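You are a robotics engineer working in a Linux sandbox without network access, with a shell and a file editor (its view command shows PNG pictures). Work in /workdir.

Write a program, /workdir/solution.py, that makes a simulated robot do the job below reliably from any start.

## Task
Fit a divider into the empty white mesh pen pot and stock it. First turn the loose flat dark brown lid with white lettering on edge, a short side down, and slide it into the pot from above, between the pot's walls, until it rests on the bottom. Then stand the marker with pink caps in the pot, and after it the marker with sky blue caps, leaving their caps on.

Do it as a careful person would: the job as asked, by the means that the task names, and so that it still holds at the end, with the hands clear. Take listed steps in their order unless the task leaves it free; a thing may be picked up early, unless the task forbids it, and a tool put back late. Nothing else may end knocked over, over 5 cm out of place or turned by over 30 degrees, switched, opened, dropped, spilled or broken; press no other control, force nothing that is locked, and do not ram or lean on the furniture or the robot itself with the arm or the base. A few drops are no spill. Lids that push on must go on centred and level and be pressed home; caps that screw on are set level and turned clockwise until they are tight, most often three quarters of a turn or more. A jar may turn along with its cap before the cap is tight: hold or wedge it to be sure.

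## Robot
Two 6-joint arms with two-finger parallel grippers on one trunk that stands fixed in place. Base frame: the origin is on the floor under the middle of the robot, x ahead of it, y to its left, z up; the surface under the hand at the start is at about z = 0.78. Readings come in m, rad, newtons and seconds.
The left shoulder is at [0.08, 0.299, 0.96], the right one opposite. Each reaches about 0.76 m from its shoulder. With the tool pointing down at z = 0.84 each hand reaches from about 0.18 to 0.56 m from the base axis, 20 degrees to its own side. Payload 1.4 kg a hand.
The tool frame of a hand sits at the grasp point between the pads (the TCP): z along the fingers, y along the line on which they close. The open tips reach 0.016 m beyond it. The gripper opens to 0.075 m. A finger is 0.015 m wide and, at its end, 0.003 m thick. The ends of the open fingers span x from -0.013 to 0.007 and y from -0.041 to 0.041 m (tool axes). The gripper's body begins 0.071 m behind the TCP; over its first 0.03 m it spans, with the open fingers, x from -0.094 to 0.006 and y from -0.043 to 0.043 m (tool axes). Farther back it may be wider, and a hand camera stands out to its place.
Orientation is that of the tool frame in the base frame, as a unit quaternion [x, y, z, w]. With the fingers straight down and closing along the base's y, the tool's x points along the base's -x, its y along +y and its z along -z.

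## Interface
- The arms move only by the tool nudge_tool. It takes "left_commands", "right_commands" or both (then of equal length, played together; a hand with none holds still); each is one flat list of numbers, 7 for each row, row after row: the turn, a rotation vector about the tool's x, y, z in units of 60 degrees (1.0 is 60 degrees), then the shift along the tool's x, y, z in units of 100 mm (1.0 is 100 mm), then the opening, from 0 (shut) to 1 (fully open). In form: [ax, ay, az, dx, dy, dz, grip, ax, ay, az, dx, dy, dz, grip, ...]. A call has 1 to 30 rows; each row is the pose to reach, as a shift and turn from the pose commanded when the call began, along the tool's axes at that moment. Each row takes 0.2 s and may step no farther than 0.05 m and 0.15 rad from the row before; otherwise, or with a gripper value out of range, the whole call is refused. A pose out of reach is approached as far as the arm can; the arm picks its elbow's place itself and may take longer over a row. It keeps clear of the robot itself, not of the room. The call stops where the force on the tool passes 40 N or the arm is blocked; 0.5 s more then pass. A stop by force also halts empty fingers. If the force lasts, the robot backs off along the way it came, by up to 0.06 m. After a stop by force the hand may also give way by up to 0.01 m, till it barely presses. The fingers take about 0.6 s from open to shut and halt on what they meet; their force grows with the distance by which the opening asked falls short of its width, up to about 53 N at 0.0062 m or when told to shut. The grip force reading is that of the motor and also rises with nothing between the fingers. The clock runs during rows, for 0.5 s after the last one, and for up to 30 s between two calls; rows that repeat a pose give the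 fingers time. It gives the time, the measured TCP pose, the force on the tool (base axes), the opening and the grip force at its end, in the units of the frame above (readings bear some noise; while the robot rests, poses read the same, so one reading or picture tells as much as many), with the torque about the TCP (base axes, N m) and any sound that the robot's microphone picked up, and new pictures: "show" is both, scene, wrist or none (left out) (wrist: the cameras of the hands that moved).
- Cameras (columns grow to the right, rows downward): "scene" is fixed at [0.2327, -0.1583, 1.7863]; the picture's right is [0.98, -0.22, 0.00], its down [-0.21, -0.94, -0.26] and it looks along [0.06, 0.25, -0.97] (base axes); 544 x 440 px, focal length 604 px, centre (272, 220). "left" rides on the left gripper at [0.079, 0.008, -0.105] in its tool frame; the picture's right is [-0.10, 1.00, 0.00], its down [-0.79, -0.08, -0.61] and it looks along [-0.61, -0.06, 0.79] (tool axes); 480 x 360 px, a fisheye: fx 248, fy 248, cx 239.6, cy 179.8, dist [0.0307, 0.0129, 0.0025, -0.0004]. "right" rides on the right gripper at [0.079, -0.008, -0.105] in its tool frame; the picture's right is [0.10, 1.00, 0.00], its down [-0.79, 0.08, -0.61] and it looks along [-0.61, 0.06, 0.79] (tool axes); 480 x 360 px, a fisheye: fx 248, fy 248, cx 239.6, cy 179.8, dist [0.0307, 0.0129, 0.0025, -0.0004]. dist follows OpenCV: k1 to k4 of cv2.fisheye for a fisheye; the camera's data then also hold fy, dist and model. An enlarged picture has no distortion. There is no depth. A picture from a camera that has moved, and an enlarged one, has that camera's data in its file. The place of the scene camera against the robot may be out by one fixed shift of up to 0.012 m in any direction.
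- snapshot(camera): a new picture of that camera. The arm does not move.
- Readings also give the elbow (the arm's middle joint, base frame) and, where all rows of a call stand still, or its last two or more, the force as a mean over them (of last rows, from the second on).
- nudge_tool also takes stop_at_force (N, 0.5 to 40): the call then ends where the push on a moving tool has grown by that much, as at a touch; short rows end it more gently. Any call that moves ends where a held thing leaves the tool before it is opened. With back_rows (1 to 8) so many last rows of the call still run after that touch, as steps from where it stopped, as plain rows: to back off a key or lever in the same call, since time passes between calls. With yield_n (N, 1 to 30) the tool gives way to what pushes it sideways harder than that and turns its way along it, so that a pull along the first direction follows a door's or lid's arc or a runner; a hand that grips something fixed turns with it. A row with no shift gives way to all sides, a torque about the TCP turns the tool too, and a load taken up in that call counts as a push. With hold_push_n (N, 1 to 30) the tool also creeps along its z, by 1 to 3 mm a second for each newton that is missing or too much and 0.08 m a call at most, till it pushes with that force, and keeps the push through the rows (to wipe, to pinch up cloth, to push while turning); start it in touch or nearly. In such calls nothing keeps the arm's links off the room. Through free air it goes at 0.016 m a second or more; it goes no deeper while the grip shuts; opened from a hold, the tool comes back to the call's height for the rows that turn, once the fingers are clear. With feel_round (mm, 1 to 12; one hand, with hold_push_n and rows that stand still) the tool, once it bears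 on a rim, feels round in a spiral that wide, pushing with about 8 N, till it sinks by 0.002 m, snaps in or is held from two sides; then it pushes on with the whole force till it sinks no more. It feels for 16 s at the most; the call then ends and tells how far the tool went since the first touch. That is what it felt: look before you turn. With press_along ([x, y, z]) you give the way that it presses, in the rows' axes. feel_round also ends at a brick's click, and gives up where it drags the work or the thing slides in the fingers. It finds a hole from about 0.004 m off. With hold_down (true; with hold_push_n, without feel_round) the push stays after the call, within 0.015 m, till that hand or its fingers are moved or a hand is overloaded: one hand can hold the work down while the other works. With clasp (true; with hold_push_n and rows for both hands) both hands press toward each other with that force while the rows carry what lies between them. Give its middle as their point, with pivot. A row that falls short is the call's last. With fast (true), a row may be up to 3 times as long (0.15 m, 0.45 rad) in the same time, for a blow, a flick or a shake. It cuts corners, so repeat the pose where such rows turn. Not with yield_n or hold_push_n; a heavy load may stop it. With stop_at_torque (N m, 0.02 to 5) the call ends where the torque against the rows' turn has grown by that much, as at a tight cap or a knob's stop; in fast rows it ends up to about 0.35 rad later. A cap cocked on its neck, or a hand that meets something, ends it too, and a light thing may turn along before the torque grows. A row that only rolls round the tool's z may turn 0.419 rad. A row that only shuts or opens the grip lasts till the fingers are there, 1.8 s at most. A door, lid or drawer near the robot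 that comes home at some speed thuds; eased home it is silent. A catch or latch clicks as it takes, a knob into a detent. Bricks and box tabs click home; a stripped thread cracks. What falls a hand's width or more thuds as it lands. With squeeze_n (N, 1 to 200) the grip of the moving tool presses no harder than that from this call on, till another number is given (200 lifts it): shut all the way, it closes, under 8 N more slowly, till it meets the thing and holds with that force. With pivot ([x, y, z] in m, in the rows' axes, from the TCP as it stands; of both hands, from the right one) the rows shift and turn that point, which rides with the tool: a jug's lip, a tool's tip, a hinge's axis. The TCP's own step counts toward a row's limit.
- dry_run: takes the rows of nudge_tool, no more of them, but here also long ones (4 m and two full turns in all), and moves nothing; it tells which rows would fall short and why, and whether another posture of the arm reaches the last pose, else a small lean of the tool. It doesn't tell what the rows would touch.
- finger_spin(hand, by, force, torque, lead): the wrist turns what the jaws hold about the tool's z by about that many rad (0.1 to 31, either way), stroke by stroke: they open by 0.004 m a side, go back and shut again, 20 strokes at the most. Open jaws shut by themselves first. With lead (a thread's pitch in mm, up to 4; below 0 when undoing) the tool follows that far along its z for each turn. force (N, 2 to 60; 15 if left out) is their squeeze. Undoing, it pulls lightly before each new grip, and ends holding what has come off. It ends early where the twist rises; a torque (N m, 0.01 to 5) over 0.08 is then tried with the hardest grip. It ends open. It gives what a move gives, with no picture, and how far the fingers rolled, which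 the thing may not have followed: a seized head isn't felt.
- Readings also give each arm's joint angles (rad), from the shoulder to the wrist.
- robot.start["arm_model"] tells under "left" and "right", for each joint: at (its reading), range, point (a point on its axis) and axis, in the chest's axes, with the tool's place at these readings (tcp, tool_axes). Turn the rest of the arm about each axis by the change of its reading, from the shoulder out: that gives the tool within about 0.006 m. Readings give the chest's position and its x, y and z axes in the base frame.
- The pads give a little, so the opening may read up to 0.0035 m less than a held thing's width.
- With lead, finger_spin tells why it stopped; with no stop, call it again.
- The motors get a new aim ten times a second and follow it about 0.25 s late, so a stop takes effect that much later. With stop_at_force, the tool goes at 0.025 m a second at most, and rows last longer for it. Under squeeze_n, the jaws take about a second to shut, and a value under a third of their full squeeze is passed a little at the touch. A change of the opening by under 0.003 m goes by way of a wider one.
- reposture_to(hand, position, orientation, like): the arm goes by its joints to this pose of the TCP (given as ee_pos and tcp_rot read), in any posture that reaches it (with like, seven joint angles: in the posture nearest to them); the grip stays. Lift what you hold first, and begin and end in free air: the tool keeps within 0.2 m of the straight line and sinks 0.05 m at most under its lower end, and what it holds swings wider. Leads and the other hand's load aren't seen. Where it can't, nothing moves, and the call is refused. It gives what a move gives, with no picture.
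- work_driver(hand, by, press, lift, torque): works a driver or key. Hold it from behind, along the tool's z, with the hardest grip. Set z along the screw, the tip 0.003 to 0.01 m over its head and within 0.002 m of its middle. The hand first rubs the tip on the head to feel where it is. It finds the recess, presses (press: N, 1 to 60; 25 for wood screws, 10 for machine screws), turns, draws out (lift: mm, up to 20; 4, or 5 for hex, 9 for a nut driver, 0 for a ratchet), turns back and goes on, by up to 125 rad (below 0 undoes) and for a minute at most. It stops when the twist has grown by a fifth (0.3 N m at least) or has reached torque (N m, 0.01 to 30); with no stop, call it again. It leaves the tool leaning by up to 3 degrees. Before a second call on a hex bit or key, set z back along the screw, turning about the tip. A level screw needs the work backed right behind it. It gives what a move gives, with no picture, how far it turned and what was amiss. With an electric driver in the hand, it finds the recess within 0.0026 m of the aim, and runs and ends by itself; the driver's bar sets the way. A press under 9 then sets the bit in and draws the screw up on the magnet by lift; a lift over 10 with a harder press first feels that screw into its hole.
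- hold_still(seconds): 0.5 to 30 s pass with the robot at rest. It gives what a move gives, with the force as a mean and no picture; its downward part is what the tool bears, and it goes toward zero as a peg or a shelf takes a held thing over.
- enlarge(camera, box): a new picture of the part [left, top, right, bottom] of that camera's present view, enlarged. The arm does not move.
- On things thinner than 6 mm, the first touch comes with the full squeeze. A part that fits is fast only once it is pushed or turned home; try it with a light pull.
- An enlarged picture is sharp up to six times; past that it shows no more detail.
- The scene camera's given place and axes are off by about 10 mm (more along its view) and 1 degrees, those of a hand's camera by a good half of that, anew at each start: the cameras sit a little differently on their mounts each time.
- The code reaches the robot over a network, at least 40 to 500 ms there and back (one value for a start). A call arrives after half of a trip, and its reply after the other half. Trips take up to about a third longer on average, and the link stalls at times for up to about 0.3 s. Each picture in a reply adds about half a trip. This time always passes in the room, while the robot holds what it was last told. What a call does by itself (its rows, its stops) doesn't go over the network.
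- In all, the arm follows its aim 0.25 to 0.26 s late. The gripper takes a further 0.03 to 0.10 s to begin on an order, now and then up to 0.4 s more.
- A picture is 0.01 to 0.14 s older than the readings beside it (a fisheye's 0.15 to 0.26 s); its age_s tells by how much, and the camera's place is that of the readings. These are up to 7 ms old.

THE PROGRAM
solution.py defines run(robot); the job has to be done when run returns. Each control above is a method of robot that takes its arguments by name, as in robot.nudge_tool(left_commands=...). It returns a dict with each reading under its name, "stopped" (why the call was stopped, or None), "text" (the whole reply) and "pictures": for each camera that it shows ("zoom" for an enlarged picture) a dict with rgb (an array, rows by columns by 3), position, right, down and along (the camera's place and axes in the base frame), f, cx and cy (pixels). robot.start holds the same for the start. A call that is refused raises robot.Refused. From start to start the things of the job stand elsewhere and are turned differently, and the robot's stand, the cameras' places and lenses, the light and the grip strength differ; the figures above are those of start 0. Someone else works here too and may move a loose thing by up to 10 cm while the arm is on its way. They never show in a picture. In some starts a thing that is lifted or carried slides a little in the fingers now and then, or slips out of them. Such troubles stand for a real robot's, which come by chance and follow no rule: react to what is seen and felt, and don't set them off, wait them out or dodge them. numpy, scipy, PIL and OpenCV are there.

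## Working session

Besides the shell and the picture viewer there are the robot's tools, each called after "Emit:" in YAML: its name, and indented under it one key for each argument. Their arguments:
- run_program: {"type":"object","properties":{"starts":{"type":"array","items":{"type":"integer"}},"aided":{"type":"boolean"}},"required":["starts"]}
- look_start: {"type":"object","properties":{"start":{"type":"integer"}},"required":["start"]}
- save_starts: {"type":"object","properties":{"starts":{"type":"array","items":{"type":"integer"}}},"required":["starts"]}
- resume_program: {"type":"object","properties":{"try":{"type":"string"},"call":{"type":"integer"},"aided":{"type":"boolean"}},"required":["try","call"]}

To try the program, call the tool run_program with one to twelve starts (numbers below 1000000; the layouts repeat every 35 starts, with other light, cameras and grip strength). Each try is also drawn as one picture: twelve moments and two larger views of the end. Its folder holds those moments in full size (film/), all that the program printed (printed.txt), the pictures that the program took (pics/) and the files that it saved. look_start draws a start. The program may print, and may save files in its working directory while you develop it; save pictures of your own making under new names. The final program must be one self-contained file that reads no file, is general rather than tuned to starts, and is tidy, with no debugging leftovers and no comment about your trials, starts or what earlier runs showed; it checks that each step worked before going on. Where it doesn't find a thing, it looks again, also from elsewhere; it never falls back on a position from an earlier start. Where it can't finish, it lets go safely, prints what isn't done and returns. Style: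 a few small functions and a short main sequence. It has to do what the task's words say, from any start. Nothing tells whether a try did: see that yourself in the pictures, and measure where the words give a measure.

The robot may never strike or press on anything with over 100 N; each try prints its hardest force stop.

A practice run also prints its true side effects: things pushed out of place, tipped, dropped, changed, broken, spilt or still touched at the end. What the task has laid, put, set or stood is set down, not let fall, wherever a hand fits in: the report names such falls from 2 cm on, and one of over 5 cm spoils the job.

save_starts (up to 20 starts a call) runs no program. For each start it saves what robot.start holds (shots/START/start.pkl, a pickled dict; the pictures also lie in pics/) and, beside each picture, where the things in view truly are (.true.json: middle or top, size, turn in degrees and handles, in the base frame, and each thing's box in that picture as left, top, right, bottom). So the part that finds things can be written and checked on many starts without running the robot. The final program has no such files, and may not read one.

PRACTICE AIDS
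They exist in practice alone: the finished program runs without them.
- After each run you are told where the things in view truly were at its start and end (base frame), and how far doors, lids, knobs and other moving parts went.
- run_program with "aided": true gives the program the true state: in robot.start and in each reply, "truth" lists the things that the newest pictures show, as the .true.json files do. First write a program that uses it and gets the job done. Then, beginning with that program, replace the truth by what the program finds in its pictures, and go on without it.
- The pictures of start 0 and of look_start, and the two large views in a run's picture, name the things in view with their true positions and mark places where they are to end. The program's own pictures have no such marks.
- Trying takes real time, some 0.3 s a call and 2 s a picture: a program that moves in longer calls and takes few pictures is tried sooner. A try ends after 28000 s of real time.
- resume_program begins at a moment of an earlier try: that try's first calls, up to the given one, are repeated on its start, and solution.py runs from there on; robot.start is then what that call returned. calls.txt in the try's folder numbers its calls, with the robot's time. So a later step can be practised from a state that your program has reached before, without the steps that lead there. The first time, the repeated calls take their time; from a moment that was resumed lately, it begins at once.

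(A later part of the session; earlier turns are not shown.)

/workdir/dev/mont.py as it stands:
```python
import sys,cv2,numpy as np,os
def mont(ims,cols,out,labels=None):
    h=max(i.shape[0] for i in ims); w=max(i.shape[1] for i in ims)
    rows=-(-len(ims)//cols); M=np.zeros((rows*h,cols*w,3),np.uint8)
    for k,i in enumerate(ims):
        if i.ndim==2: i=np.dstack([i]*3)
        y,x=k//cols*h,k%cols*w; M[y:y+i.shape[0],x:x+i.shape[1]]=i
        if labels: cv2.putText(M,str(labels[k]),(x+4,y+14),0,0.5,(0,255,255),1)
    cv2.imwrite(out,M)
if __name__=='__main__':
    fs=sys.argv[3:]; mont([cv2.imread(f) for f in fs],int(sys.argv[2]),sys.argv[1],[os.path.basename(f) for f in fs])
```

```bash
cd /workdir && ls && cat build.sh && cat src/a_head.py src/b_vision.py
```

```text
build.sh
dev
pics
runs
shots
solution.py
src
start0
#!/bin/sh
cd /workdir; cat src/[a-y]_*.py > solution.py; [ "$1" = final ] || cat dev/shim.py >> solution.py; python -c "import ast;ast.parse(open('solution.py').read())"; wc -l solution.py
"""Stand a lid on edge in a mesh pen pot as a divider, then stand the pink and the blue marker in it."""
import cv2
import numpy as np
from scipy.optimize import least_squares
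from scipy.spatial.transform import Rotation

TABLE = 0.78
FLOOR, RIM, POT_RADIUS = TABLE + 0.004, TABLE + 0.098, 0.04
UP = np.array([0.0, 0.0, 1.0])
inv = np.linalg.inv
random = np.random.default_rng(0)


class Trouble(Exception):
    """A step did not work."""


# ---------------------------------------------------------------- geometry

def unit(v):
    return v / np.linalg.norm(v, axis=-1, keepdims=True)


def frame(axes, place):
    pose = np.eye(4)
    pose[:3, :3], pose[:3, 3] = axes, place
    return pose


def shift(place):
    return frame(np.eye(3), place)


def turn(axis, degrees):
    return frame(Rotation.from_euler(axis, degrees, degrees=True).as_matrix(), 0)


def motion(step):
    """The pose for a shift and a rotation vector."""
    return frame(Rotation.from_rotvec(step[3:]).as_matrix(), step[:3])


def step_between(a, b):
    """The shift and the rotation vector that lead from pose a to pose b, in the axes of a."""
    d = inv(a) @ b
    return np.r_[d[:3, 3], Rotation.from_matrix(d[:3, :3]).as_rotvec()]


def carry(pose, points):
    return np.asarray(points) @ pose[:3, :3].T + pose[:3, 3]


def bearing(v):
    return np.degrees(np.arctan2(v[1], v[0]))


def circle(radius, count):
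    angle = (np.arange(count) + 0.5) * 2 * np.pi / count
    return radius * np.c_[np.cos(angle), np.sin(angle), 0 * angle]


# ---------------------------------------------------------------- pictures

CELL = 0.001
CORNER = np.array([0.15, -0.5, TABLE])
GRID = CORNER + CELL * np.moveaxis(np.mgrid[:700, :1100, :1], 0, -1)[:, :, 0]


def ramp(x, low, high):
    return np.clip((x - low) / (high - low), 0, 1)


def tints(rgb):
    """How much each pixel has of each colour of the job; rgb is relative to the table's colour."""
    red, green, blue = np.moveaxis(np.log(cv2.GaussianBlur(rgb, (0, 0), 0.7) + 0.03), -1, 0)
    warm, cool, light = red - green, blue - green, (red + green + blue) / 3
    return {"brown": ramp(warm, 0.02, 0.18) * ramp(cool, 0.2, 0.1),
            "pink": ramp(warm, -0.05, 0.15) * ramp(cool, 0.1, 0.4),
            "blue": ramp(warm, -0.2, -0.5) * ramp(cool, 0.2, 0.45) * ramp(light, -0.5, 0.0),
            "teal": ramp(warm, -0.25, -0.65) * ramp(light, 0.0, -0.5),
            "black": ramp(red, -0.2, -1.0) * ramp(warm, -0.6, -0.4),
            "white": np.maximum(blue, -1.0)}


class View:
    """A picture and its camera."""

    def __init__(self, picture, camera):
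        axes = np.c_[picture["right"], picture["down"], picture["along"]]
        self.camera, self.given = camera, frame(Rotation.from_matrix(axes).as_matrix(), picture["position"])
        self.pose = self.given.copy()
        self.rgb, self.f, self.dist = picture["rgb"].astype(np.float32), picture["f"], picture.get("dist")
        self.centre = np.array([picture["cx"], picture["cy"]]) - (0.5 if self.dist is None else 0)

    def pixels(self, points, pose=None):
        local = carry(inv(self.pose if pose is None else pose), points)
        if self.dist is None:
            scale = 1 / np.maximum(local[..., 2], 1e-3)
        else:
            off = np.hypot(local[..., 0], local[..., 1]) + 1e-9
            angle = np.arctan2(off, local[..., 2])
            scale = angle * np.polyval(np.r_[self.dist[::-1], 1], angle ** 2) / off
        return local[..., :2] * (self.f * scale)[..., None] + self.centre

    def sample(self, image, points):
        """The image's values at a 2-d array of points; NaN outside the picture."""
        return cv2.remap(image, self.pixels(points).astype(np.float32), None, cv2.INTER_LINEAR,
                         borderValue=(np.nan,) * 3)

    def balance(self, colour=None):
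        """Take colours relative to the given one, or else to the usual colour of the table in view."""
        if colour is None:
            seen = self.sample(self.rgb, GRID[100:500:6, ::6]).reshape(-1, 3)
            colour = np.median(seen[seen[:, 0] > 1.1 * seen[:, 2] + 8], axis=0)
        self.rgb = self.rgb / np.float32(colour)
        self.tints = tints(self.rgb)
        return self


def grain(rgb):
    grey = np.log(np.nan_to_num(rgb.mean(2), nan=1.0) + 0.2)
    return cv2.GaussianBlur(grey, (0, 0), 1.0) - cv2.GaussianBlur(grey, (0, 0), 6)


def top_view(views, pick, height=0.0, stride=1):
    """Several views put together as one picture of a level plane, seen from straight above."""
    whole = None
    for view in views:
        part = view.sample(pick(view), GRID[::stride, ::stride] + height * UP)
        whole = part if whole is None else np.where(np.isnan(part), whole, part)
    return whole


def matches(seen, table, reach, half=20):
    """Places of patches in one top view, and where the same wood grain lies in the other."""
    usable = cv2.erode(np.uint8((seen[..., 0] > 0.45) & np.isfinite(table[..., 0])), np.ones((2 * half + 1,) * 2))
    seen, table, edge = grain(seen), grain(table), half + reach
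    for i, j in np.argwhere(usable[edge:-edge:half, edge:-edge:half]) * half + edge:
        fit = cv2.matchTemplate(table[i - edge:i + edge + 1, j - edge:j + edge + 1],
                                seen[i - half:i + half + 1, j - half:j + half + 1], cv2.TM_CCOEFF_NORMED)
        m, n = np.unravel_index(fit.argmax(), fit.shape)
        if fit[m, n] > 0.55 and 0 < min(m, n) and max(m, n) < 2 * reach:
            fine = [(a - c) / (2 * (a - 2 * b + c) - 1e-9) for a, b, c in (fit[m - 1:m + 2, n], fit[m, n - 1:n + 2])]
            yield GRID[i, j], GRID[i, j] + CELL * np.r_[np.add([m, n], fine) - reach, 0]


def register(view, table):
    """Correct the place of a hand's camera by the table's grain. Tells whether that worked."""
    given = view.pose
    for nod in (0, 3, -3, 6, -6):
        view.pose = given @ turn("x", nod)
        for reach in (60, 10, 3):
            pairs = np.array(list(matches(view.sample(view.rgb, GRID), table, reach)))
            if len(pairs) < 15:
                break
            pixels, step = view.pixels(pairs[:, 0]), np.zeros(6)
            for scale in (8, 3, 1, 0.4):
                found = least_squares(lambda s: (view.pixels(pairs[:, 1], view.pose @ motion(s)) - pixels).ravel(),
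                                      step, loss="cauchy", f_scale=scale, x_scale=[1, 1, 1, 5, 5, 5], max_nfev=30)
                step = found.x
            view.pose = view.pose @ motion(step)
        else:
            if np.sum(np.hypot(*found.fun.reshape(-1, 2).T) < 1) >= 25:
                return True
    view.pose = given
    return False


# ---------------------------------------------------------------- the things, and how to find them

LETTERING = """
........................#....................#.....##.............
.............##.........##...................#.....##.............
.............##.........##...................#.....##.............
.............##..#####..##.#..##.....#.####..#..##.##.............
.............##..##..#..####...#..#....#..#..#..#..##.............
.............##..##..#..####...######.##..#..#..#..##.............
.............##..##..#..##.#...##.##...#..#..#..#..##.............
.............###.##.###.##.##...#..#...####..##.#####.............
####..####...###..#..#..#.#.......####..#..#.####....#.##..#.#..#.
#..##.#..##.#...#.#.##..#.##..#...#..##.#.#..#.......#.##..#.#.#..
####..####..#...#.#.#.###.#####...#...#..##..####....#.#.#.#.###..
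#...#.#.##..#...#..##.##..#.###...#..##..#...#.......#.#.###.#.##.
##.##.#..##.##.##..##.##..#..##...####...#...####....#.#..##.#..#."""


class Thing:
    """Convex coloured parts and thin white marks, in the thing's own axes: x along it, z up as it lies.

    marks are points, the way in which the mark runs at each, and how far beside it the white has ended."""

    def __init__(self, name, parts=(), marks=None, height=0.0, length=0.0, width=0.0, hold=0.0, sure=0.2):
        self.name, self.parts, self.marks, self.sure = name, parts, marks, sure
        self.height, self.length, self.width, self.hold = height, length, width, hold

    def probes(self, eye):
        """Seen from eye: points that should have a tint, and for each two points beside it that should not."""
        for tint, corners in self.parts:
            points, out = outline(corners, eye)
            yield tint, np.hstack([[points - d * out, points + d * out, points + d * out] for d in (0.0008, 0.0025)])
        if self.marks:
            points, ways, widths = self.marks
            across = unit(np.cross(ways, points - eye))
            yield "white", np.hstack([[points, points - d * across, points + d * across] for d in widths])


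def outline(corners, eye, spacing=0.004):
    """Points along the outline of a convex body seen from eye, and the way out at each."""
    middle = corners.mean(0)
    axes = np.linalg.svd([middle - eye])[2]
    local = (corners - eye) @ axes.T
    hull = corners[cv2.convexHull(np.float32(local[:, 1:] / local[:, :1]), returnPoints=False)[:, 0]]
    edges = np.roll(hull, -1, axis=0) - hull
    ends = np.cumsum(np.linalg.norm(edges, axis=1))
    at = np.arange(spacing / 2, ends[-1], spacing)
    k = np.searchsorted(ends, at)
    points = hull[k] + edges[k] - unit(edges[k]) * (ends[k] - at)[:, None]
    out = unit(np.cross(edges[k], points - eye))
    return points, out * np.sign(np.sum(out * (points - middle), axis=1, keepdims=True))


def rod(radius, start, end):
    ring = circle(radius, 12)[:, ::-1]
    return np.r_[ring + [start, 0, 0], ring + [end, 0, 0]]


def marker(tint):
    parts = [("teal", rod(0.0066, -0.0445, 0.0445)), (tint, rod(0.007, -0.0795, -0.0445)),
             (tint, rod(0.007, 0.0445, 0.0795))]
    return Thing(f"{tint} marker", parts, height=0.0067, length=0.159, width=0.0135, hold=0.032, sure=0.2)


def lid():
    rim = circle(0.004, 16)
    rim += np.sign(rim) * [0.043, 0.03, 0]
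    rows, columns = np.nonzero([[c == "#" for c in row] for row in LETTERING.split()])
    ink = 0.001 * np.c_[columns - 32.5, np.where(rows < 8, 20.4, 7.8) - rows, 0 * rows + 5.7]
    return Thing("lid", [("brown", np.r_[rim - 0.0055 * UP, rim + 0.004 * UP])], (ink, [1, 0, 0], [0.008]),
                 height=0.0057, length=0.094, width=0.068, hold=0.034, sure=0.55)


def pot():
    rim = circle(0.0394, 72) - 0.0005 * UP
    return Thing("pot", marks=(rim, np.cross(UP, rim), [0.0022, 0.004]), height=RIM - TABLE, sure=0.14)


def divider():
    edge = np.mgrid[-0.031:0.031:2j, -0.0052:0.0052:2j, -0.003:0:2j].reshape(3, -1).T
    return Thing("divider", [("brown", edge)], sure=0.15)


def fingers():
    finger = 0.001 * np.array([[1, 36.7, 16], [3.7, 36.7, 16], [3.7, 41.2, 16], [-26.5, 36.7, -19], [3.7, 49.7, -19]])
    return Thing("fingers", [("black", finger), ("black", finger * [1, -1, 1])])


LID, PINK, BLUE, POT, DIVIDER, FINGERS = lid(), marker("pink"), marker("blue"), pot(), divider(), fingers()


def fit(view, thing, pose, spread):
    """The pose near the given one at which the thing best matches the view, and how well its worst tint does.

    spread tells how far it may be off, in the thing's axes: three shifts in mm, three turns in degrees and,
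    if given, its size in per cent. A thing with marks is fitted by these alone, as they are the sharper."""
    spread = np.r_[spread, 0][:7] * np.r_[[0.001] * 3, [np.pi / 180] * 3, 0.01]
    probes = list(thing.probes(carry(inv(pose), view.pose[:3, 3])))[-1 if thing.marks else 0:]

    def contrasts(steps):
        axes = pose[:3, :3] @ Rotation.from_rotvec(steps[:, 3:6]).as_matrix() * (1 + steps[:, 6:, None])
        for tint, points in probes:
            points = points.reshape(-1, 3) @ axes.transpose(0, 2, 1) + carry(pose, steps[:, None, :3])
            on, left, right = np.split(view.sample(view.tints[tint], points), 3, axis=1)
            yield np.tanh(1.5 * np.maximum(np.nan_to_num(on - np.maximum(left, right)), 0))

    mean, scatter = np.zeros(7), np.eye(7)
    for count in [1200] + [250] * 14:
        trials = random.multivariate_normal(mean, scatter, count)
        cost = 0.002 * np.sum(trials ** 2, axis=1) - np.hstack(list(contrasts(trials * spread))).mean(1)
        best = trials[np.argsort(cost)[:25]]
        scatter = 0.3 * scatter + 0.7 * (best - mean).T @ (best - mean) / len(best)
        mean = best.mean(0)
    step = mean * spread
    found = list(zip(probes, contrasts(step[None])))
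    score = min(np.hstack([c for (t, _), c in found if t == tint]).mean() for tint, _ in probes)
    return pose @ motion(step[:6]) @ np.diag([1 + step[6]] * 3 + [1]), score


def search(views, thing, count=3):
    """The likeliest poses of a thing that lies or stands anywhere on the table."""
    probes = list(thing.probes(UP))
    tops = {tint: top_view(views, lambda v: v.tints[tint], thing.height, 2) for tint, _ in probes}
    yaws = [0] if thing is POT else np.arange(0, 360 if thing is LID else 180, 6)
    scores = np.zeros((len(yaws),) + GRID[::2, ::2].shape[:2], np.float32)
    for score, yaw in zip(scores, yaws):
        for tint, points in probes:
            kernel = np.zeros((91, 91), np.float32)
            cells = np.rint(carry(turn("z", yaw), points)[..., :2] / (2 * CELL)).astype(int) + 45
            np.add.at(kernel, (cells[..., 0], cells[..., 1]), np.array([[2], [-1], [-1]]))
            score += cv2.filter2D(np.nan_to_num(tops[tint]), -1, kernel)
    for _ in range(count):
        k, i, j = np.unravel_index(scores.argmax(), scores.shape)
        scores[:, max(i - 15, 0):i + 15, max(j - 15, 0):j + 15] = 0
        yield shift(GRID[2 * i, 2 * j] + thing.height * UP) @ turn("z", yaws[k])
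```

```bash
cd /workdir && cat src/c_arm.py src/d_job.py
```

```text
# ---------------------------------------------------------------- the arms

JOINTS = [0, 1, 3, 4, 5, 6]
SLACK = 0.001 * np.array([3.5, 10, 7, 6, 6, 5])  # friction keeps each joint so far behind its aim
TIP = 0.016
CLEAR = TABLE + 0.2  # above everything on the table


def leaning(place, side, tilt):
    """A tool pose whose wrist and camera lie towards the bearing side, tilted by so many degrees from upright."""
    return shift(place) @ turn("z", side + 180) @ turn("y", 180 - tilt)


class Arm:
    """One arm. Its poses are true ones: the readings, corrected by what its camera last saw of the table."""

    def __init__(self, robot, hand):
        self.robot, self.hand, self.reply = robot, hand, robot.start
        model, chest = robot.start["arm_model"][hand], np.array(robot.start["chest position"])
        self.rest, self.range = np.array(model["at"])[JOINTS], np.array(model["range"])[JOINTS] + [0.03, -0.03]
        self.points, self.axes = np.array(model["point"])[JOINTS] + chest, unit(np.array(model["axis"])[JOINTS])
        self.tool = frame(Rotation.from_matrix(np.transpose(model["tool_axes"])).as_matrix(), model["tcp"] + chest)
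        self.offset, self.twist = np.zeros(3), np.eye(4)
        self.aim, self.grip = self.angles, 1.0
        self.load = self.held = self.source = None  # what it holds, its pose in the tool, where it lay
        view = View(robot.start["pictures"][hand], hand).balance()
        self.camera = inv(fit(view, FINGERS, self.pose, (6, 4, 7, 0.5, 0.5, 0.5))[0]) @ view.pose

    @property
    def reading(self):
        return frame(Rotation.from_quat(self.reply[f"{self.hand}_tcp_rot"]).as_matrix(),
                     self.reply[f"{self.hand}_ee_pos"])

    @property
    def pose(self):
        return shift(self.offset) @ self.reading @ self.twist

    @property
    def angles(self):
        return self.solve(self.pose, np.array(self.reply[f"{self.hand}_joint angles"])[JOINTS])[0]

    @property
    def gap(self):
        return self.reply[f"{self.hand}_finger_gap"]

    def forward(self, angles):
        """The tool's reading at these joint angles, and how the joints move it."""
        pose, points, axes = np.eye(4), [], []
        for rotation, point, axis in zip(Rotation.from_rotvec(self.axes * (angles - self.rest)[:, None]).as_matrix(),
                                         self.points, self.axes):
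            points.append(carry(pose, point))
            axes.append(pose[:3, :3] @ axis)
            pose = pose @ frame(rotation, point - rotation @ point)
        pose = pose @ self.tool
        return pose, np.c_[np.cross(axes, pose[:3, 3] - points) @ pose[:3, :3], 0.2 * (axes @ pose[:3, :3])].T

    def solve(self, target, angles=None):
        """Joint angles for a pose, and how far they keep from the joints' stops (below 0: out of reach)."""
        target = shift(-self.offset) @ target @ inv(self.twist)
        if angles is None:
            angles = np.array([-np.radians(bearing(target[:3, 3] - self.points[0])), 0.4, 1.8, 0.8, 1.57, 0])
        for _ in range(30):
            pose, effect = self.forward(angles)
            miss = step_between(pose, target) * [1, 1, 1, 0.2, 0.2, 0.2]
            if np.linalg.norm(miss) < 2e-5:
                return angles, np.min((angles[:, None] - self.range) * [1, -1])
            change = effect.T @ np.linalg.solve(effect @ effect.T + 1e-5 * np.eye(6), miss)
            angles = (angles + change * min(1, 0.3 / np.abs(change).max()) + np.pi) % (2 * np.pi) - np.pi
        return angles, -9

    def reach(self, target, angles=None):
        """Joint angles for a pose, or for one close by if a joint's stop is in the way."""
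        angles, margin = self.solve(target, angles)
        if margin < -0.2:
            raise Trouble(f"the {self.hand} arm does not reach that far")
        return np.clip(angles, *self.range.T)

    def lowest(self, pose):
        """The height of the fingertips, or of the load's lower end, at a pose."""
        ends = carry(self.held, np.outer([-0.5, 0.5], [self.load.length, 0, 0])) if self.load else [TIP * UP]
        return carry(pose, ends)[:, 2].min()

    def raised(self, angles):
        """These angles with the shoulder lifted until the hand and its load are clear of everything."""
        while self.lowest(self.forward(angles)[0]) < CLEAR:
            angles = angles - [0, 0.02, 0, 0, 0, 0]
        return angles

    def play(self, aims, **options):
        """Send joint angles as rows, and keep track of the aim that the motors were last given."""
        steps = [step_between(self.forward(self.aim)[0], self.forward(aim)[0]) for aim in aims]
        rows = [[*step[3:] / np.radians(60), *step[:3] * 10, self.grip] for step in steps]
        self.reply = self.robot.nudge_tool(**{f"{self.hand}_commands": np.ravel(rows).tolist()}, **options)
        self.aim = self.angles if self.reply["stopped"] or "out of reach" in self.reply["text"] else aims[-1]
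        if self.reply["stopped"]:
            raise Trouble(f"the {self.hand} arm was stopped: {self.reply['stopped']}")

    def follow(self, path):
        """Go through joint angles, from the present ones on, aiming ahead of each joint by its slack."""
        lead, aims = self.aim - path[0], [self.aim]
        for here, there in zip(path, path[1:]):
            way = np.tanh((there - here) / 0.001)
            lead = way * np.clip(np.sign(way) * lead, 0.8 * SLACK, 1.6 * SLACK)
            count = int(np.abs(there + lead - aims[-1]) @ [1.3, 1.3, 1, 1, 1, 1] / 0.085) + 1
            aims += list(np.linspace(aims[-1], there + lead, count + 1)[1:])
        aims.append(aims[-1])
        for k in range(1, len(aims), 30):
            self.play(aims[k:k + 30])

    def move(self, target, within=1.0):
        """Go to the target in a straight line, and again while the readings are more than `within` off."""
        for _ in range(3):
            step, path = step_between(self.pose, target), [self.angles]
            for part in np.linspace(0, 1, int(np.linalg.norm(step[:3]) / 0.008) + 2)[1:]:
                path.append(self.reach(self.pose @ motion(part * step), path[-1]))
            self.follow(path)
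            if np.linalg.norm(step_between(self.pose, target) * [1, 1, 1, 0.07, 0.07, 0.07]) < within:
                break

    def travel(self, target):
        """Rise, swing over to the target high above the table, and come down to it."""
        if self.lowest(self.pose) < RIM - 0.01:
            self.move(shift((RIM - self.lowest(self.pose)) * UP) @ self.pose)
        first, last = self.angles, self.reach(target)
        self.follow([first, *map(self.raised, np.linspace(first, last, 6)), last])

    def set_grip(self, opening, **options):
        self.grip = opening
        self.play([self.aim] * 3, **options)

    def look(self, table):
        """A picture from the hand's camera, by which the arm also learns where it truly is."""
        view = View(self.robot.snapshot(camera=self.hand)["pictures"][self.hand], self.hand)
        view.pose = self.pose @ self.camera
        register(view.balance(), table)
        true = view.pose @ inv(self.camera)
        self.offset, self.twist = true[:3, 3] - self.reading[:3, 3], frame(self.reading[:3, :3].T @ true[:3, :3], 0)
        return view

    def park(self):
        """Lift the hand and take it aside, out of the scene camera's way."""
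        sign = 1 if self.hand == "left" else -1
        aside = leaning([0.27, 0.45 * sign, CLEAR + 0.07], 180 + 20 * sign, 10)
        if np.linalg.norm((self.pose - aside)[:3, 3]) > 0.04:
            self.travel(aside)


# ---------------------------------------------------------------- the workplace

class Bench:
    """The arms, the scene camera and a map of the table in whose frame everything is measured."""

    def __init__(self, robot):
        self.robot, self.arms, self.scene_error = robot, [Arm(robot, "right"), Arm(robot, "left")], np.eye(4)
        self.park()
        scene = self.scene()
        tiles = [self.zoom(scene, [x, y, TABLE], 0.17) for x in (0.66, 0.38) for y in (-0.3, 0.3, 0)]
        views = [scene] + [tile for tile in tiles if tile]
        self.table = top_view(views, lambda view: view.rgb)
        pose, view = self.find(LID)
        if view.camera == "scene":  # the known size of the lid's lettering tells how far away that camera is
            size = np.linalg.norm(fit(view, LID, pose, (1, 1, 0, 0, 0, 0.5, 2.5))[0][:3, 0])
            self.scene_error = shift((view.pose - pose)[:3, 3] * (1 / size - 1))
            for view in views:
                view.pose = self.scene_error @ view.given
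            self.table = top_view(views, lambda view: view.rgb)

    def park(self):
        for arm in self.arms:
            arm.park()

    def scene(self):
        view = View(self.robot.snapshot(camera="scene")["pictures"]["scene"], "scene")
        view.pose = self.scene_error @ view.given
        return view.balance()

    def zoom(self, wide, place, reach):
        """An enlarged view of a place in a wide view; None if it lies outside."""
        pixels = wide.pixels(place + circle(reach, 16))
        box = np.clip([pixels.min(0), pixels.max(0)], 0, wide.rgb.shape[1::-1]).astype(int)
        if np.min(box[1] - box[0]) < 30:
            return None
        view = View(self.robot.enlarge(camera=wide.camera, box=box.ravel().tolist())["pictures"]["zoom"], wide.camera)
        view.pose = wide.pose @ inv(wide.given) @ view.given
        points = (place + reach * random.uniform(-0.7, 0.7, (2000, 3)) * [1, 1, 0])[None]
        return view.balance(np.nanmedian(view.sample(view.rgb, points) / wide.sample(wide.rgb, points), axis=(0, 1)))

    def views(self):
        """The table as the scene camera sees it, and then as each empty hand does from above."""
        yield self.scene()
        for arm, y in zip(self.arms, (-0.15, 0.15)):
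            if not arm.load:
                self.park()
                arm.travel(leaning([0.32, y, CLEAR + 0.07], 180, 10))
                yield arm.look(self.table)

    def find(self, thing):
        """Where a thing is on the table, and the view that shows it."""
        for wide in self.views():
            for pose in search([wide], thing):
                view = self.zoom(wide, pose[:3, 3], max(thing.length / 2 + 0.025, 0.8 * thing.height))
                pose, score = fit(view or wide, thing, pose, (3, 3, 0, 0, 0, 3))
                if score > thing.sure:
                    self.park()
                    return pose, view or wide
        raise Trouble(f"the {thing.name} was not found")


def sight(view, thing, pose, spread):
    """The exact pose of a thing that should be near the given one."""
    pose, score = fit(view, thing, pose, spread)
    if score < thing.sure:
        raise Trouble(f"the {thing.name} is not where it was")
    return pose


# ---------------------------------------------------------------- picking up and setting down

HAND = 0.001 * np.array([[x, y, z] for x, z in ((0, 0), (0, -70), (-50, -70), (-94, -70), (-94, -130), (90, -105))
                         for y in (-48, 0, 48)])


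def grasp_on(thing, end, tilt):
    """The tool in the thing's axes: the tips on the table near one end, the wrist leaning out over that end."""
    tips = [thing.hold, 0, 0.009 * abs(np.sin(np.radians(tilt))) - thing.height]
    return turn("z", end) @ shift(tips) @ turn("y", 180 + tilt) @ shift(-TIP * UP)


def ease(arm, pose, pot):
    """How well an arm gets to a pose on the table, for its joints and for the pot; below 0 it does not."""
    room = np.linalg.norm((carry(pose, HAND) - pot[:3, 3])[:, :2], axis=1).min() - POT_RADIUS - 0.012
    return min(10 * room, *(arm.solve(shift(height * UP) @ pose)[1] for height in (0, 0.11)))


def choose_grasp(bench, thing, pose, pot, tilts=(30,)):
    grasps = [grasp_on(thing, end, tilt) for end in (0, 180) for tilt in tilts]
    return max(((ease(arm, pose @ grasp, pot), arm, grasp) for arm in bench.arms for grasp in grasps),
               key=lambda option: option[0])


def pick_up(bench, arm, thing, pose, grasp):
    """Come down on the thing by stages, looking at each, and lift it."""
    arm.set_grip(1)
    arm.travel(shift(0.1 * UP) @ pose @ grasp)
    pose = sight(arm.look(bench.table), thing, pose, (4, 4, 0.5, 0, 0, 3))
    for height, within in ((0.045, 0.004), (0.017, 0.0012 if thing is LID else 0.003)):
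        for _ in range(4):
            arm.move(shift(height * UP) @ pose @ grasp, within)
            pose = sight(arm.look(bench.table), thing, pose, (3, 3, 0.5, 0, 0, 2))
            if abs(step_between(shift(height * UP) @ pose @ grasp, arm.pose)[1]) < within:
                break
    arm.move(shift(-0.001 * UP) @ pose @ grasp, 0.002)
    pose = sight(arm.look(bench.table), thing, pose, (3, 3, 0.5, 0, 0, 2))
    if (arm.pose - pose @ grasp)[2, 3] > 0.0055:
        raise Trouble(f"the fingers did not get down round the {thing.name}")
    arm.set_grip(0, squeeze_n=30)
    if abs(arm.gap - thing.width) > 0.004:
        arm.set_grip(1)
        raise Trouble(f"the fingers did not close on the {thing.name}")
    arm.load, arm.held, arm.source = thing, inv(arm.pose) @ pose, arm.pose
    arm.move(shift(0.025 * UP) @ arm.pose)
    check_hold(arm, arm.look(bench.table))


def check_hold(arm, view):
    """See how the load now sits in the fingers."""
    pose, score = fit(view, arm.load, arm.pose @ arm.held, (4, 1.5, 3, 1.5 * (arm.load is LID), 3, 1.5))
    if arm.load is LID and score > 0.6 * LID.sure:
        arm.held = inv(arm.pose) @ pose
    elif arm.load is not LID:
        arm.held = inv(arm.pose) @ fit(view, arm.load, arm.pose @ arm.held, (0, 2, 0, 0, 0, 1.5))[0]


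def set_down(bench, arm, pose):
    """Lay the load on the table, with the tool at the given pose, and let go."""
    arm.travel(shift(0.1 * UP) @ pose)
    for height in (0.04, 0):
        arm.look(bench.table)
        arm.move(shift(height * UP) @ pose, 0.003)
    arm.load = None
    arm.set_grip(1)


def fetch(bench, thing, pot):
    """Get the thing into a hand; if it lies awkwardly, first lay it down where it can be taken by its end."""
    pose, _ = bench.find(thing)
    merit, arm, grasp = choose_grasp(bench, thing, pose, pot)
    if merit > 0:
        pick_up(bench, arm, thing, pose, grasp)
        return arm
    raise Trouble(f"the {thing.name} lies out of reach")


# ---------------------------------------------------------------- putting in

def upright(arm, foot, side, lean):
    """The tool pose that holds the load on end with its lower end at foot, the wrist towards the bearing side."""
    flip = turn("z", 0 if inv(arm.held)[0, 3] > 0 else 180)
    pose = (shift(foot) @ turn("z", side + 180) @ turn("y", lean - 90) @ shift([arm.load.length / 2, 0, 0])
            @ flip @ inv(arm.held))
    return shift(max(RIM + 0.002 - carry(pose, [0.004, 0, TIP])[2], 0) * UP) @ pose


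def find_divider(view, pot):
    """The pose of the lid's upper edge in the pot, and how well it shows."""
    return max((fit(view, DIVIDER, pot @ turn("z", yaw), (1, 6, 0, 0, 0, 15)) for yaw in range(0, 180, 45)),
               key=lambda found: found[1])


def caps_above(views, pot, thing):
    """The points above the pot at which all views show the colour of this marker's caps."""
    points = pot[:3, 3] + np.mgrid[-0.08:0.08:0.003, -0.08:0.08:0.003, 0.02:0.07:0.003].reshape(3, 54, -1).T
    return points[np.min([view.sample(view.tints[thing.parts[-1][0]], points) for view in views], axis=0) > 0.3]


def compartment(view, pot, taken):
    """The middle of the roomier half of the pot, or of the half opposite the way `taken`."""
    edge, score = find_divider(view, pot)
    if score < DIVIDER.sure:
        raise Trouble("the divider is not to be seen")
    off = (edge - pot)[:3, 3] @ edge[:3, 1]
    way = -np.sign(off if taken is None else taken @ edge[:3, 1])
    return edge[:3, 1] * (off + way * (POT_RADIUS + 0.004)) / 2


def put_in(bench, arm, pot):
    """Turn the load on end, lower it into the pot by stages, looking at each, and let go at the bottom."""
    thing, side = arm.load, bearing(arm.points[0] - pot[:3, 3])
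    back, across = turn("z", side)[:3, :2].T
    arm.travel(leaning(pot[:3, 3] + 0.13 * UP + 0.04 * back + 0.09 * across, side, 28))
    view = arm.look(bench.table)
    pot = sight(view, POT, pot, (3, 3, 0, 0, 0, 0))
    aside = np.zeros(3) if thing is LID else compartment(view, pot, bench.taken)
    lean, close = (0, 0.0015) if thing is LID else (6, 0.003)

    def goal(depth):
        foot = pot[:3, 3] + aside - depth * UP + (max(depth, 0) - 0.03) * np.tan(np.radians(lean)) * back
        return upright(arm, foot, side, lean)

    arm.travel(goal(-0.075 if thing is BLUE else -0.04))
    check_hold(arm, arm.look(bench.table))
    for depth, within in ((-0.012, close), (0.018, 2 * close), (0.055, 2 * close), (RIM - FLOOR + 0.002, 2 * close)):
        for _ in range(3):
            arm.move(goal(depth), within)
            view = arm.look(bench.table)
            if depth < 0.03:
                check_hold(arm, view)
            if np.abs(step_between(goal(depth), arm.pose)[:3] * [0.5, 1, 0.5]).max() < within:
                break
        fit(view, POT, pot, (2, 2, 1, 0, 0, 0))
        if (arm.pose - goal(depth))[2, 3] > 0.012:
            raise Trouble(f"the {thing.name} did not go into the pot")
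    arm.load, bench.taken = None, aside if thing is PINK else bench.taken
    arm.set_grip(1 if thing is LID else 0.4)
    arm.move(arm.pose @ shift(-0.07 * UP))


def inspect(bench, arm, pot):
    """Where the pot now is and what stands in it, seen from an empty hand and from the scene camera."""
    side = bearing(arm.points[0] - pot[:3, 3])
    arm.travel(leaning(pot[:3, 3] + 0.14 * UP + 0.06 * turn("z", side)[:3, 0], side, 25))
    near = arm.look(bench.table)
    arm.park()
    pot, far = bench.find(POT)
    inside = [thing for thing in (PINK, BLUE) if len(caps_above((near, far), pot, thing)) > 40]
    return pot, inside + [LID] * int(find_divider(far, pot)[1] > DIVIDER.sure)


def run(robot):
    bench = Bench(robot)
    bench.taken = None
    pot, inside, arm = bench.find(POT)[0], [], bench.arms[0]
    for _ in range(7):
        missing = [thing for thing in (LID, PINK, BLUE) if thing not in inside]
        if not missing:
            break
        try:
            arm = arm if arm.load else fetch(bench, missing[0], pot)
            put_in(bench, arm, pot)
        except Trouble as trouble:
            print(trouble)
            for each in bench.arms:
                if each.load and each.gap < each.load.width - 0.006:
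                    each.load = None
            bench.park()
            arm = next((each for each in bench.arms if each.load), arm)
        if arm.load:
            pot = bench.find(POT)[0]
        else:
            pot, inside = inspect(bench, arm, pot)
    print("missing:", [thing.name for thing in missing])
```

```bash
cd /workdir && cat dev/shim.py dev/lib.py dev/sheet.py dev/slides.py dev/dbg.sh; ls runs dev
```

```text
# ---- practice logging (not part of the final program)
import pickle, traceback
np.set_printoptions(precision=1, suppress=True, linewidth=200)
_LOG, _T = [], {'t': 0, 'truth': []}
_out = open('dbg.txt', 'w')
def _p(*a): print(*a, file=_out, flush=True)
def _md(s): return np.r_[s[:3] * 1000, np.degrees(s[3:])]
class _Robot:
    def __init__(s, r): s._r = r; s.start = r.start; s.Refused = r.Refused; s.n = 0; _LOG.append(('start', r.start))
    def __getattr__(s, name):
        def call(**k):
            r = getattr(s._r, name)(**k); s.n += 1; _T['n'] = s.n
            _T['t'] = r.get('time', _T['t'])
            if r.get('pictures'):
                _T['truth'] = r.get('truth', [])
                for c, p in r['pictures'].items(): _T['pic'] = len(_LOG)
            _LOG.append((name, {**r, 'args': k}))
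            if r.get('stopped') or 'sound' in r.get('text', '').lower(): _p('   !!', s.n, r.get('stopped'), [l for l in r['text'].splitlines() if 'sound' in l.lower()])
            return r
        return call
_vi = View.__init__
def _vinit(s, picture, camera): _vi(s, picture, camera); s.index = _T.get('pic', 0)
View.__init__ = _vinit
_fit = fit
def fit(view, thing, pose, spread):
    q, sc = _fit(view, thing, pose, spread)
    _LOG.append(('fit', dict(index=view.index, cam=view.pose.copy(), thing=thing.name, prior=pose, pose=q, score=sc)))
    _p(f'    fit {thing.name} {sc:.2f} moved', _md(step_between(pose, q)), 'at', q[:3, 3] * 1000, *(['size', round(np.linalg.norm(q[:3, 0]), 4)] if len(spread) > 6 else []))
    return q, sc
_reg = register
def register(view, table):
    view.placed = _reg(view, table); return view.placed
_caps = caps_above
def caps_above(views, pot, thing):
    p = _caps(views, pot, thing); _p('    caps', thing.name, len(p), (p.mean(0) - pot[:3, 3]) * 1000 if len(p) else ''); return p
_look = Arm.look
def _alook(s, *a, **k):
    before = s.pose; v = _look(s, *a, **k)
    _LOG.append(('look', dict(index=v.index, cam=v.pose.copy(), hand=s.hand, read=s.reading, true=s.pose, placed=v.placed, held=None if s.load is None else s.held.copy(), load=s.load and s.load.name)))
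    _p(f'  look #{v.index} call {_T["n"]} {s.hand} {v.placed} corr', (s.pose - before)[:3, 3] * 1000, _md(step_between(before, s.pose))[3:], 'tcp', s.pose[:3, 3] * 1000, 'gap', s.gap)
    for t in _T['truth']:
        if t['name'] in ('brown ink pad lid', 'pink marker', 'sky blue marker', 'pen pot') and 'centre' in t and _T.get(t['name']) != (t['centre'], t['tilt']):
            _T[t['name']] = (t['centre'], t['tilt']); _p('      TRUE', t['name'], t['centre'], 'yaw', t['yaw'], 'tilt', t['tilt'], t['foot_top_z'])
    return v
Arm.look = _alook
_move = Arm.move
def _amove(s, target, *a, **k):
    n = _T.get('n', 0)
    try: return _move(s, target, *a, **k)
    finally: _p(f'  move {s.hand} t={_T["t"]} calls {_T.get("n", 0) - n} left', (s.pose - target)[:3, 3] * 1000, _md(step_between(target, s.pose))[3:], 'F', s.reply[s.hand + '_ft_force'])
Arm.move = _amove
def _tag(name):
    f = globals()[name]
    def g(*a, **k):
        _p('==', name, *[x.name for x in a if isinstance(x, Thing)], 'call', _T.get('n'))
        try: return f(*a, **k)
        except Trouble as e: _p('== TROUBLE in', name, e); raise
    globals()[name] = g
for _n in ('pick_up', 'put_in', 'fetch', 'set_down', 'turn_round', 'inspect', 'let_go'):
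    if _n in globals(): _tag(_n)
_run = run
def run(robot):
    try: _run(_Robot(robot))
    except Exception: print(traceback.format_exc()[-600:]); _p(traceback.format_exc())
    finally:
        for t, r in _LOG:
            for p in r.get('pictures', {}).values():
                if isinstance(p['rgb'], np.ndarray): p['rgb'] = cv2.imencode('.jpg', p['rgb'][..., ::-1], [cv2.IMWRITE_JPEG_QUALITY, 97, cv2.IMWRITE_JPEG_SAMPLING_FACTOR, cv2.IMWRITE_JPEG_SAMPLING_FACTOR_444])[1].tobytes()
        pickle.dump(_LOG, open('log.pkl', 'wb'))
import pickle,json,sys,time,glob
sys.path.insert(0,'/workdir/dev')
from mont import mont
for _f in sorted(glob.glob('/workdir/src/[a-y]_*.py')): exec(compile(open(_f).read(),_f,'exec'))
np.set_printoptions(precision=1,suppress=True,linewidth=200)
def show(view,k=2):
    return cv2.resize(np.clip(view.rgb*[125,105,85],0,255).astype(np.uint8)[...,::-1],None,fx=k,fy=k,interpolation=cv2.INTER_CUBIC)
def draw(im,view,thing,pose,k=2,col=(0,255,0)):
    for (tint,p),line in zip(thing.probes(carry(inv(pose),view.pose[:3,3])),[0]*len(thing.parts)+[1]*9):
        q=p[0] if line else (p[0]+p[1])/2
        for u in (view.pixels(carry(pose,q))+.5)*k-.5:
            if abs(u).max()<5000: cv2.circle(im,(int(round(u[0])),int(round(u[1]))),1,col,-1)
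    return im
def tpose(r,h): return frame(Rotation.from_quat(r[h+'_tcp_rot']).as_matrix(),r[h+'_ee_pos'])
def mmdeg(s): return np.r_[s[:3]*1000,np.degrees(s[3:])]
def loadlog(run):
    L=pickle.load(open(glob.glob(f'/workdir/runs/{run}*/log.pkl')[0],'rb'))
    for t,r in L:
        for p in r.get('pictures',{}).values():
            if isinstance(p['rgb'],bytes): p['rgb']=cv2.imdecode(np.frombuffer(p['rgb'],np.uint8),1)[...,::-1].copy()
    return L
def viewof(L,i,cam=None):
    v=View(list(L[i][1]['pictures'].values())[0],'x')
    for t,r in L:
        if t in('look','fit') and r['index']==i: v.pose=r['cam']
    return v
# sheet.py RUN [cols] [scale] [from] [to]: pictures of a try with the fits drawn
exec(open('/workdir/dev/lib.py').read())
a=sys.argv[1:]+[None]*5; L=loadlog(a[0]); cols=int(a[1] or 5); k=float(a[2] or .8); lo=int(a[3] or 1); hi=int(a[4] or 1e9)
TH={t.name:t for t in globals().values() if isinstance(t,Thing)}
ims=[];lab=[]
for i,(t,r) in enumerate(L):
    if lo<=i<=hi and r.get('pictures'):
        v=viewof(L,i); kk=k*360/v.rgb.shape[0]; im=cv2.resize(v.rgb.astype(np.uint8)[...,::-1],None,fx=kk,fy=kk,interpolation=cv2.INTER_AREA); txt=str(i)
        for t2,f in L:
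            if t2=='fit' and f['index']==i and f['thing'] in TH:
                v.pose=f['cam']; th=TH[f['thing']]; txt+=f" {f['thing'][:4]} {f['score']:.2f}"
                for tint,p in th.probes(carry(inv(f['pose']),v.pose[:3,3])):
                    if tint=='white' and th is LID: continue
                    for u in (v.pixels(carry(f['pose'],p[0] if tint=='white' else (p[0]+p[1])/2))+.5)*kk:
                        if 0<=u[0]<im.shape[1] and 0<=u[1]<im.shape[0]: im[int(u[1]),int(u[0])]=(0,255,0)
        ims.append(im); lab.append(txt)
mont(ims,cols,'/tmp/m.png',lab); print(len(ims))
# true pose of the load against the program's estimate, per look (aided runs)
exec(open('/workdir/dev/lib.py').read())
np.set_printoptions(precision=0,suppress=True,linewidth=200)
NM={'lid':'brown ink pad lid','pink marker':'pink','blue marker':'sky blue'}
for run in sys.argv[1:]:
    L=pickle.load(open(glob.glob(f'/workdir/runs/{run}/log.pkl')[0],'rb'))
    f0=[r for t,r in L if t=='fit' and r['thing']=='pot'][0]['pose'][:3,3]
    t0=[x for t,r in L if t!='fit' and t!='look' for x in r.get('truth',[]) if x['name']=='pen pot' and 'centre' in x][0]
    off=np.r_[f0[:2]-t0['centre'][:2],0]; last=None; out=''
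    for t,r in L:
        if t=='look':
            if r['load']!=last and out: print(run[4:],out); out=''
            if r['load']!=last and r['load']: out=r['load'][:4]+':'; ref=None; prev=None
            last=r['load']
            if not last: continue
            T={x['name']:x for x in L[r['index']][1].get('truth',[]) if 'centre' in x}
            n=NM[last]; gap=L[r['index']][1].get(r['hand']+'_finger_gap',0)
            x=T.get(n) or T.get(n+' marker')
            if not x: out+=' ?'; continue
            est=r['true']@r['held']
            if ref is None: ref=r['held']
            est0=r['true']@ref
            p=carry(inv(est0),np.array(x['centre'])+off)*1000
            tl=np.degrees(np.arcsin(abs(est0[2,0]))); tt=x['tilt'] if last=='lid' else 90-x['tilt']
            v=np.r_[p,(90-abs(90-tt))-tl]
            if prev is None or abs(v-prev).max()>3.2: out+=f' #{r["index"]}(up{tl:.0f}){v}'.replace('. ',' ').replace('.]',']').replace('  ',' ').replace('[ ','['); prev=v
    if out: print(run[4:],out)
#!/bin/sh
# dbg.sh RUN 'from-regex' 'to-regex'
sed -n "/$2/,/$3/p" /workdir/runs/$1/dbg.txt | sed 's/ \+/ /g; s/\[ /[/g; s/-0\. /0 /g; s/ 0\. / 0 /g; s/ 0\. / 0 /g; s/brown ink pad //; s/ marker//; s/ F \[.*//; s/ True corr/ c/' | grep -v "TRUE.*\(pink\|blue\).*tilt 90" | cut -c1-130
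dev:
arm0.py
base.py
cam.py
chain.py
dbg.sh
dev_list.py
dev_list2.py
e1.py
e2.py
e3.py
e4.py
kin.py
lib.py
lidviews.pkl
map0.pkl
mont.py
reg.py
sheet.py
shim.py
slides.py
src_v1

runs:
003_start0
004_start0
005_start0
005_start1
005_start3
006_start0
006_start1
006_start3
006_start8
007_start0
007_start1
007_start3
007_start8
008_start0
009_start0
009_start1
009_start2
010_start1
010_start2
011_start10
011_start11
011_start12
011_start3
011_start4
011_start5
011_start6
011_start7
011_start8
011_start9
```

View /workdir/start0/pics/000_scene.png

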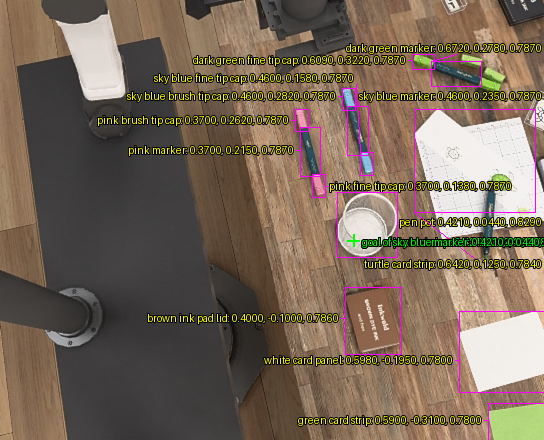

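```bash
cd /workdir && ls runs/011_start12 runs/011_start12/film | head -40; python dev/sheet.py 011_start12 6 0.6
```

```text
runs/011_start12:
calls.txt
dbg.txt
film
film.png
log.pkl
pics
printed.txt
solution.py

runs/011_start12/film:
00_0s.png
01_23s.png
02_38s.png
03_67s.png
04_92s.png
05_122s.png
06_148s.png
07_178s.png
08_236s.png
09_272s.png
10_348s.png
11_391s.png
58
```

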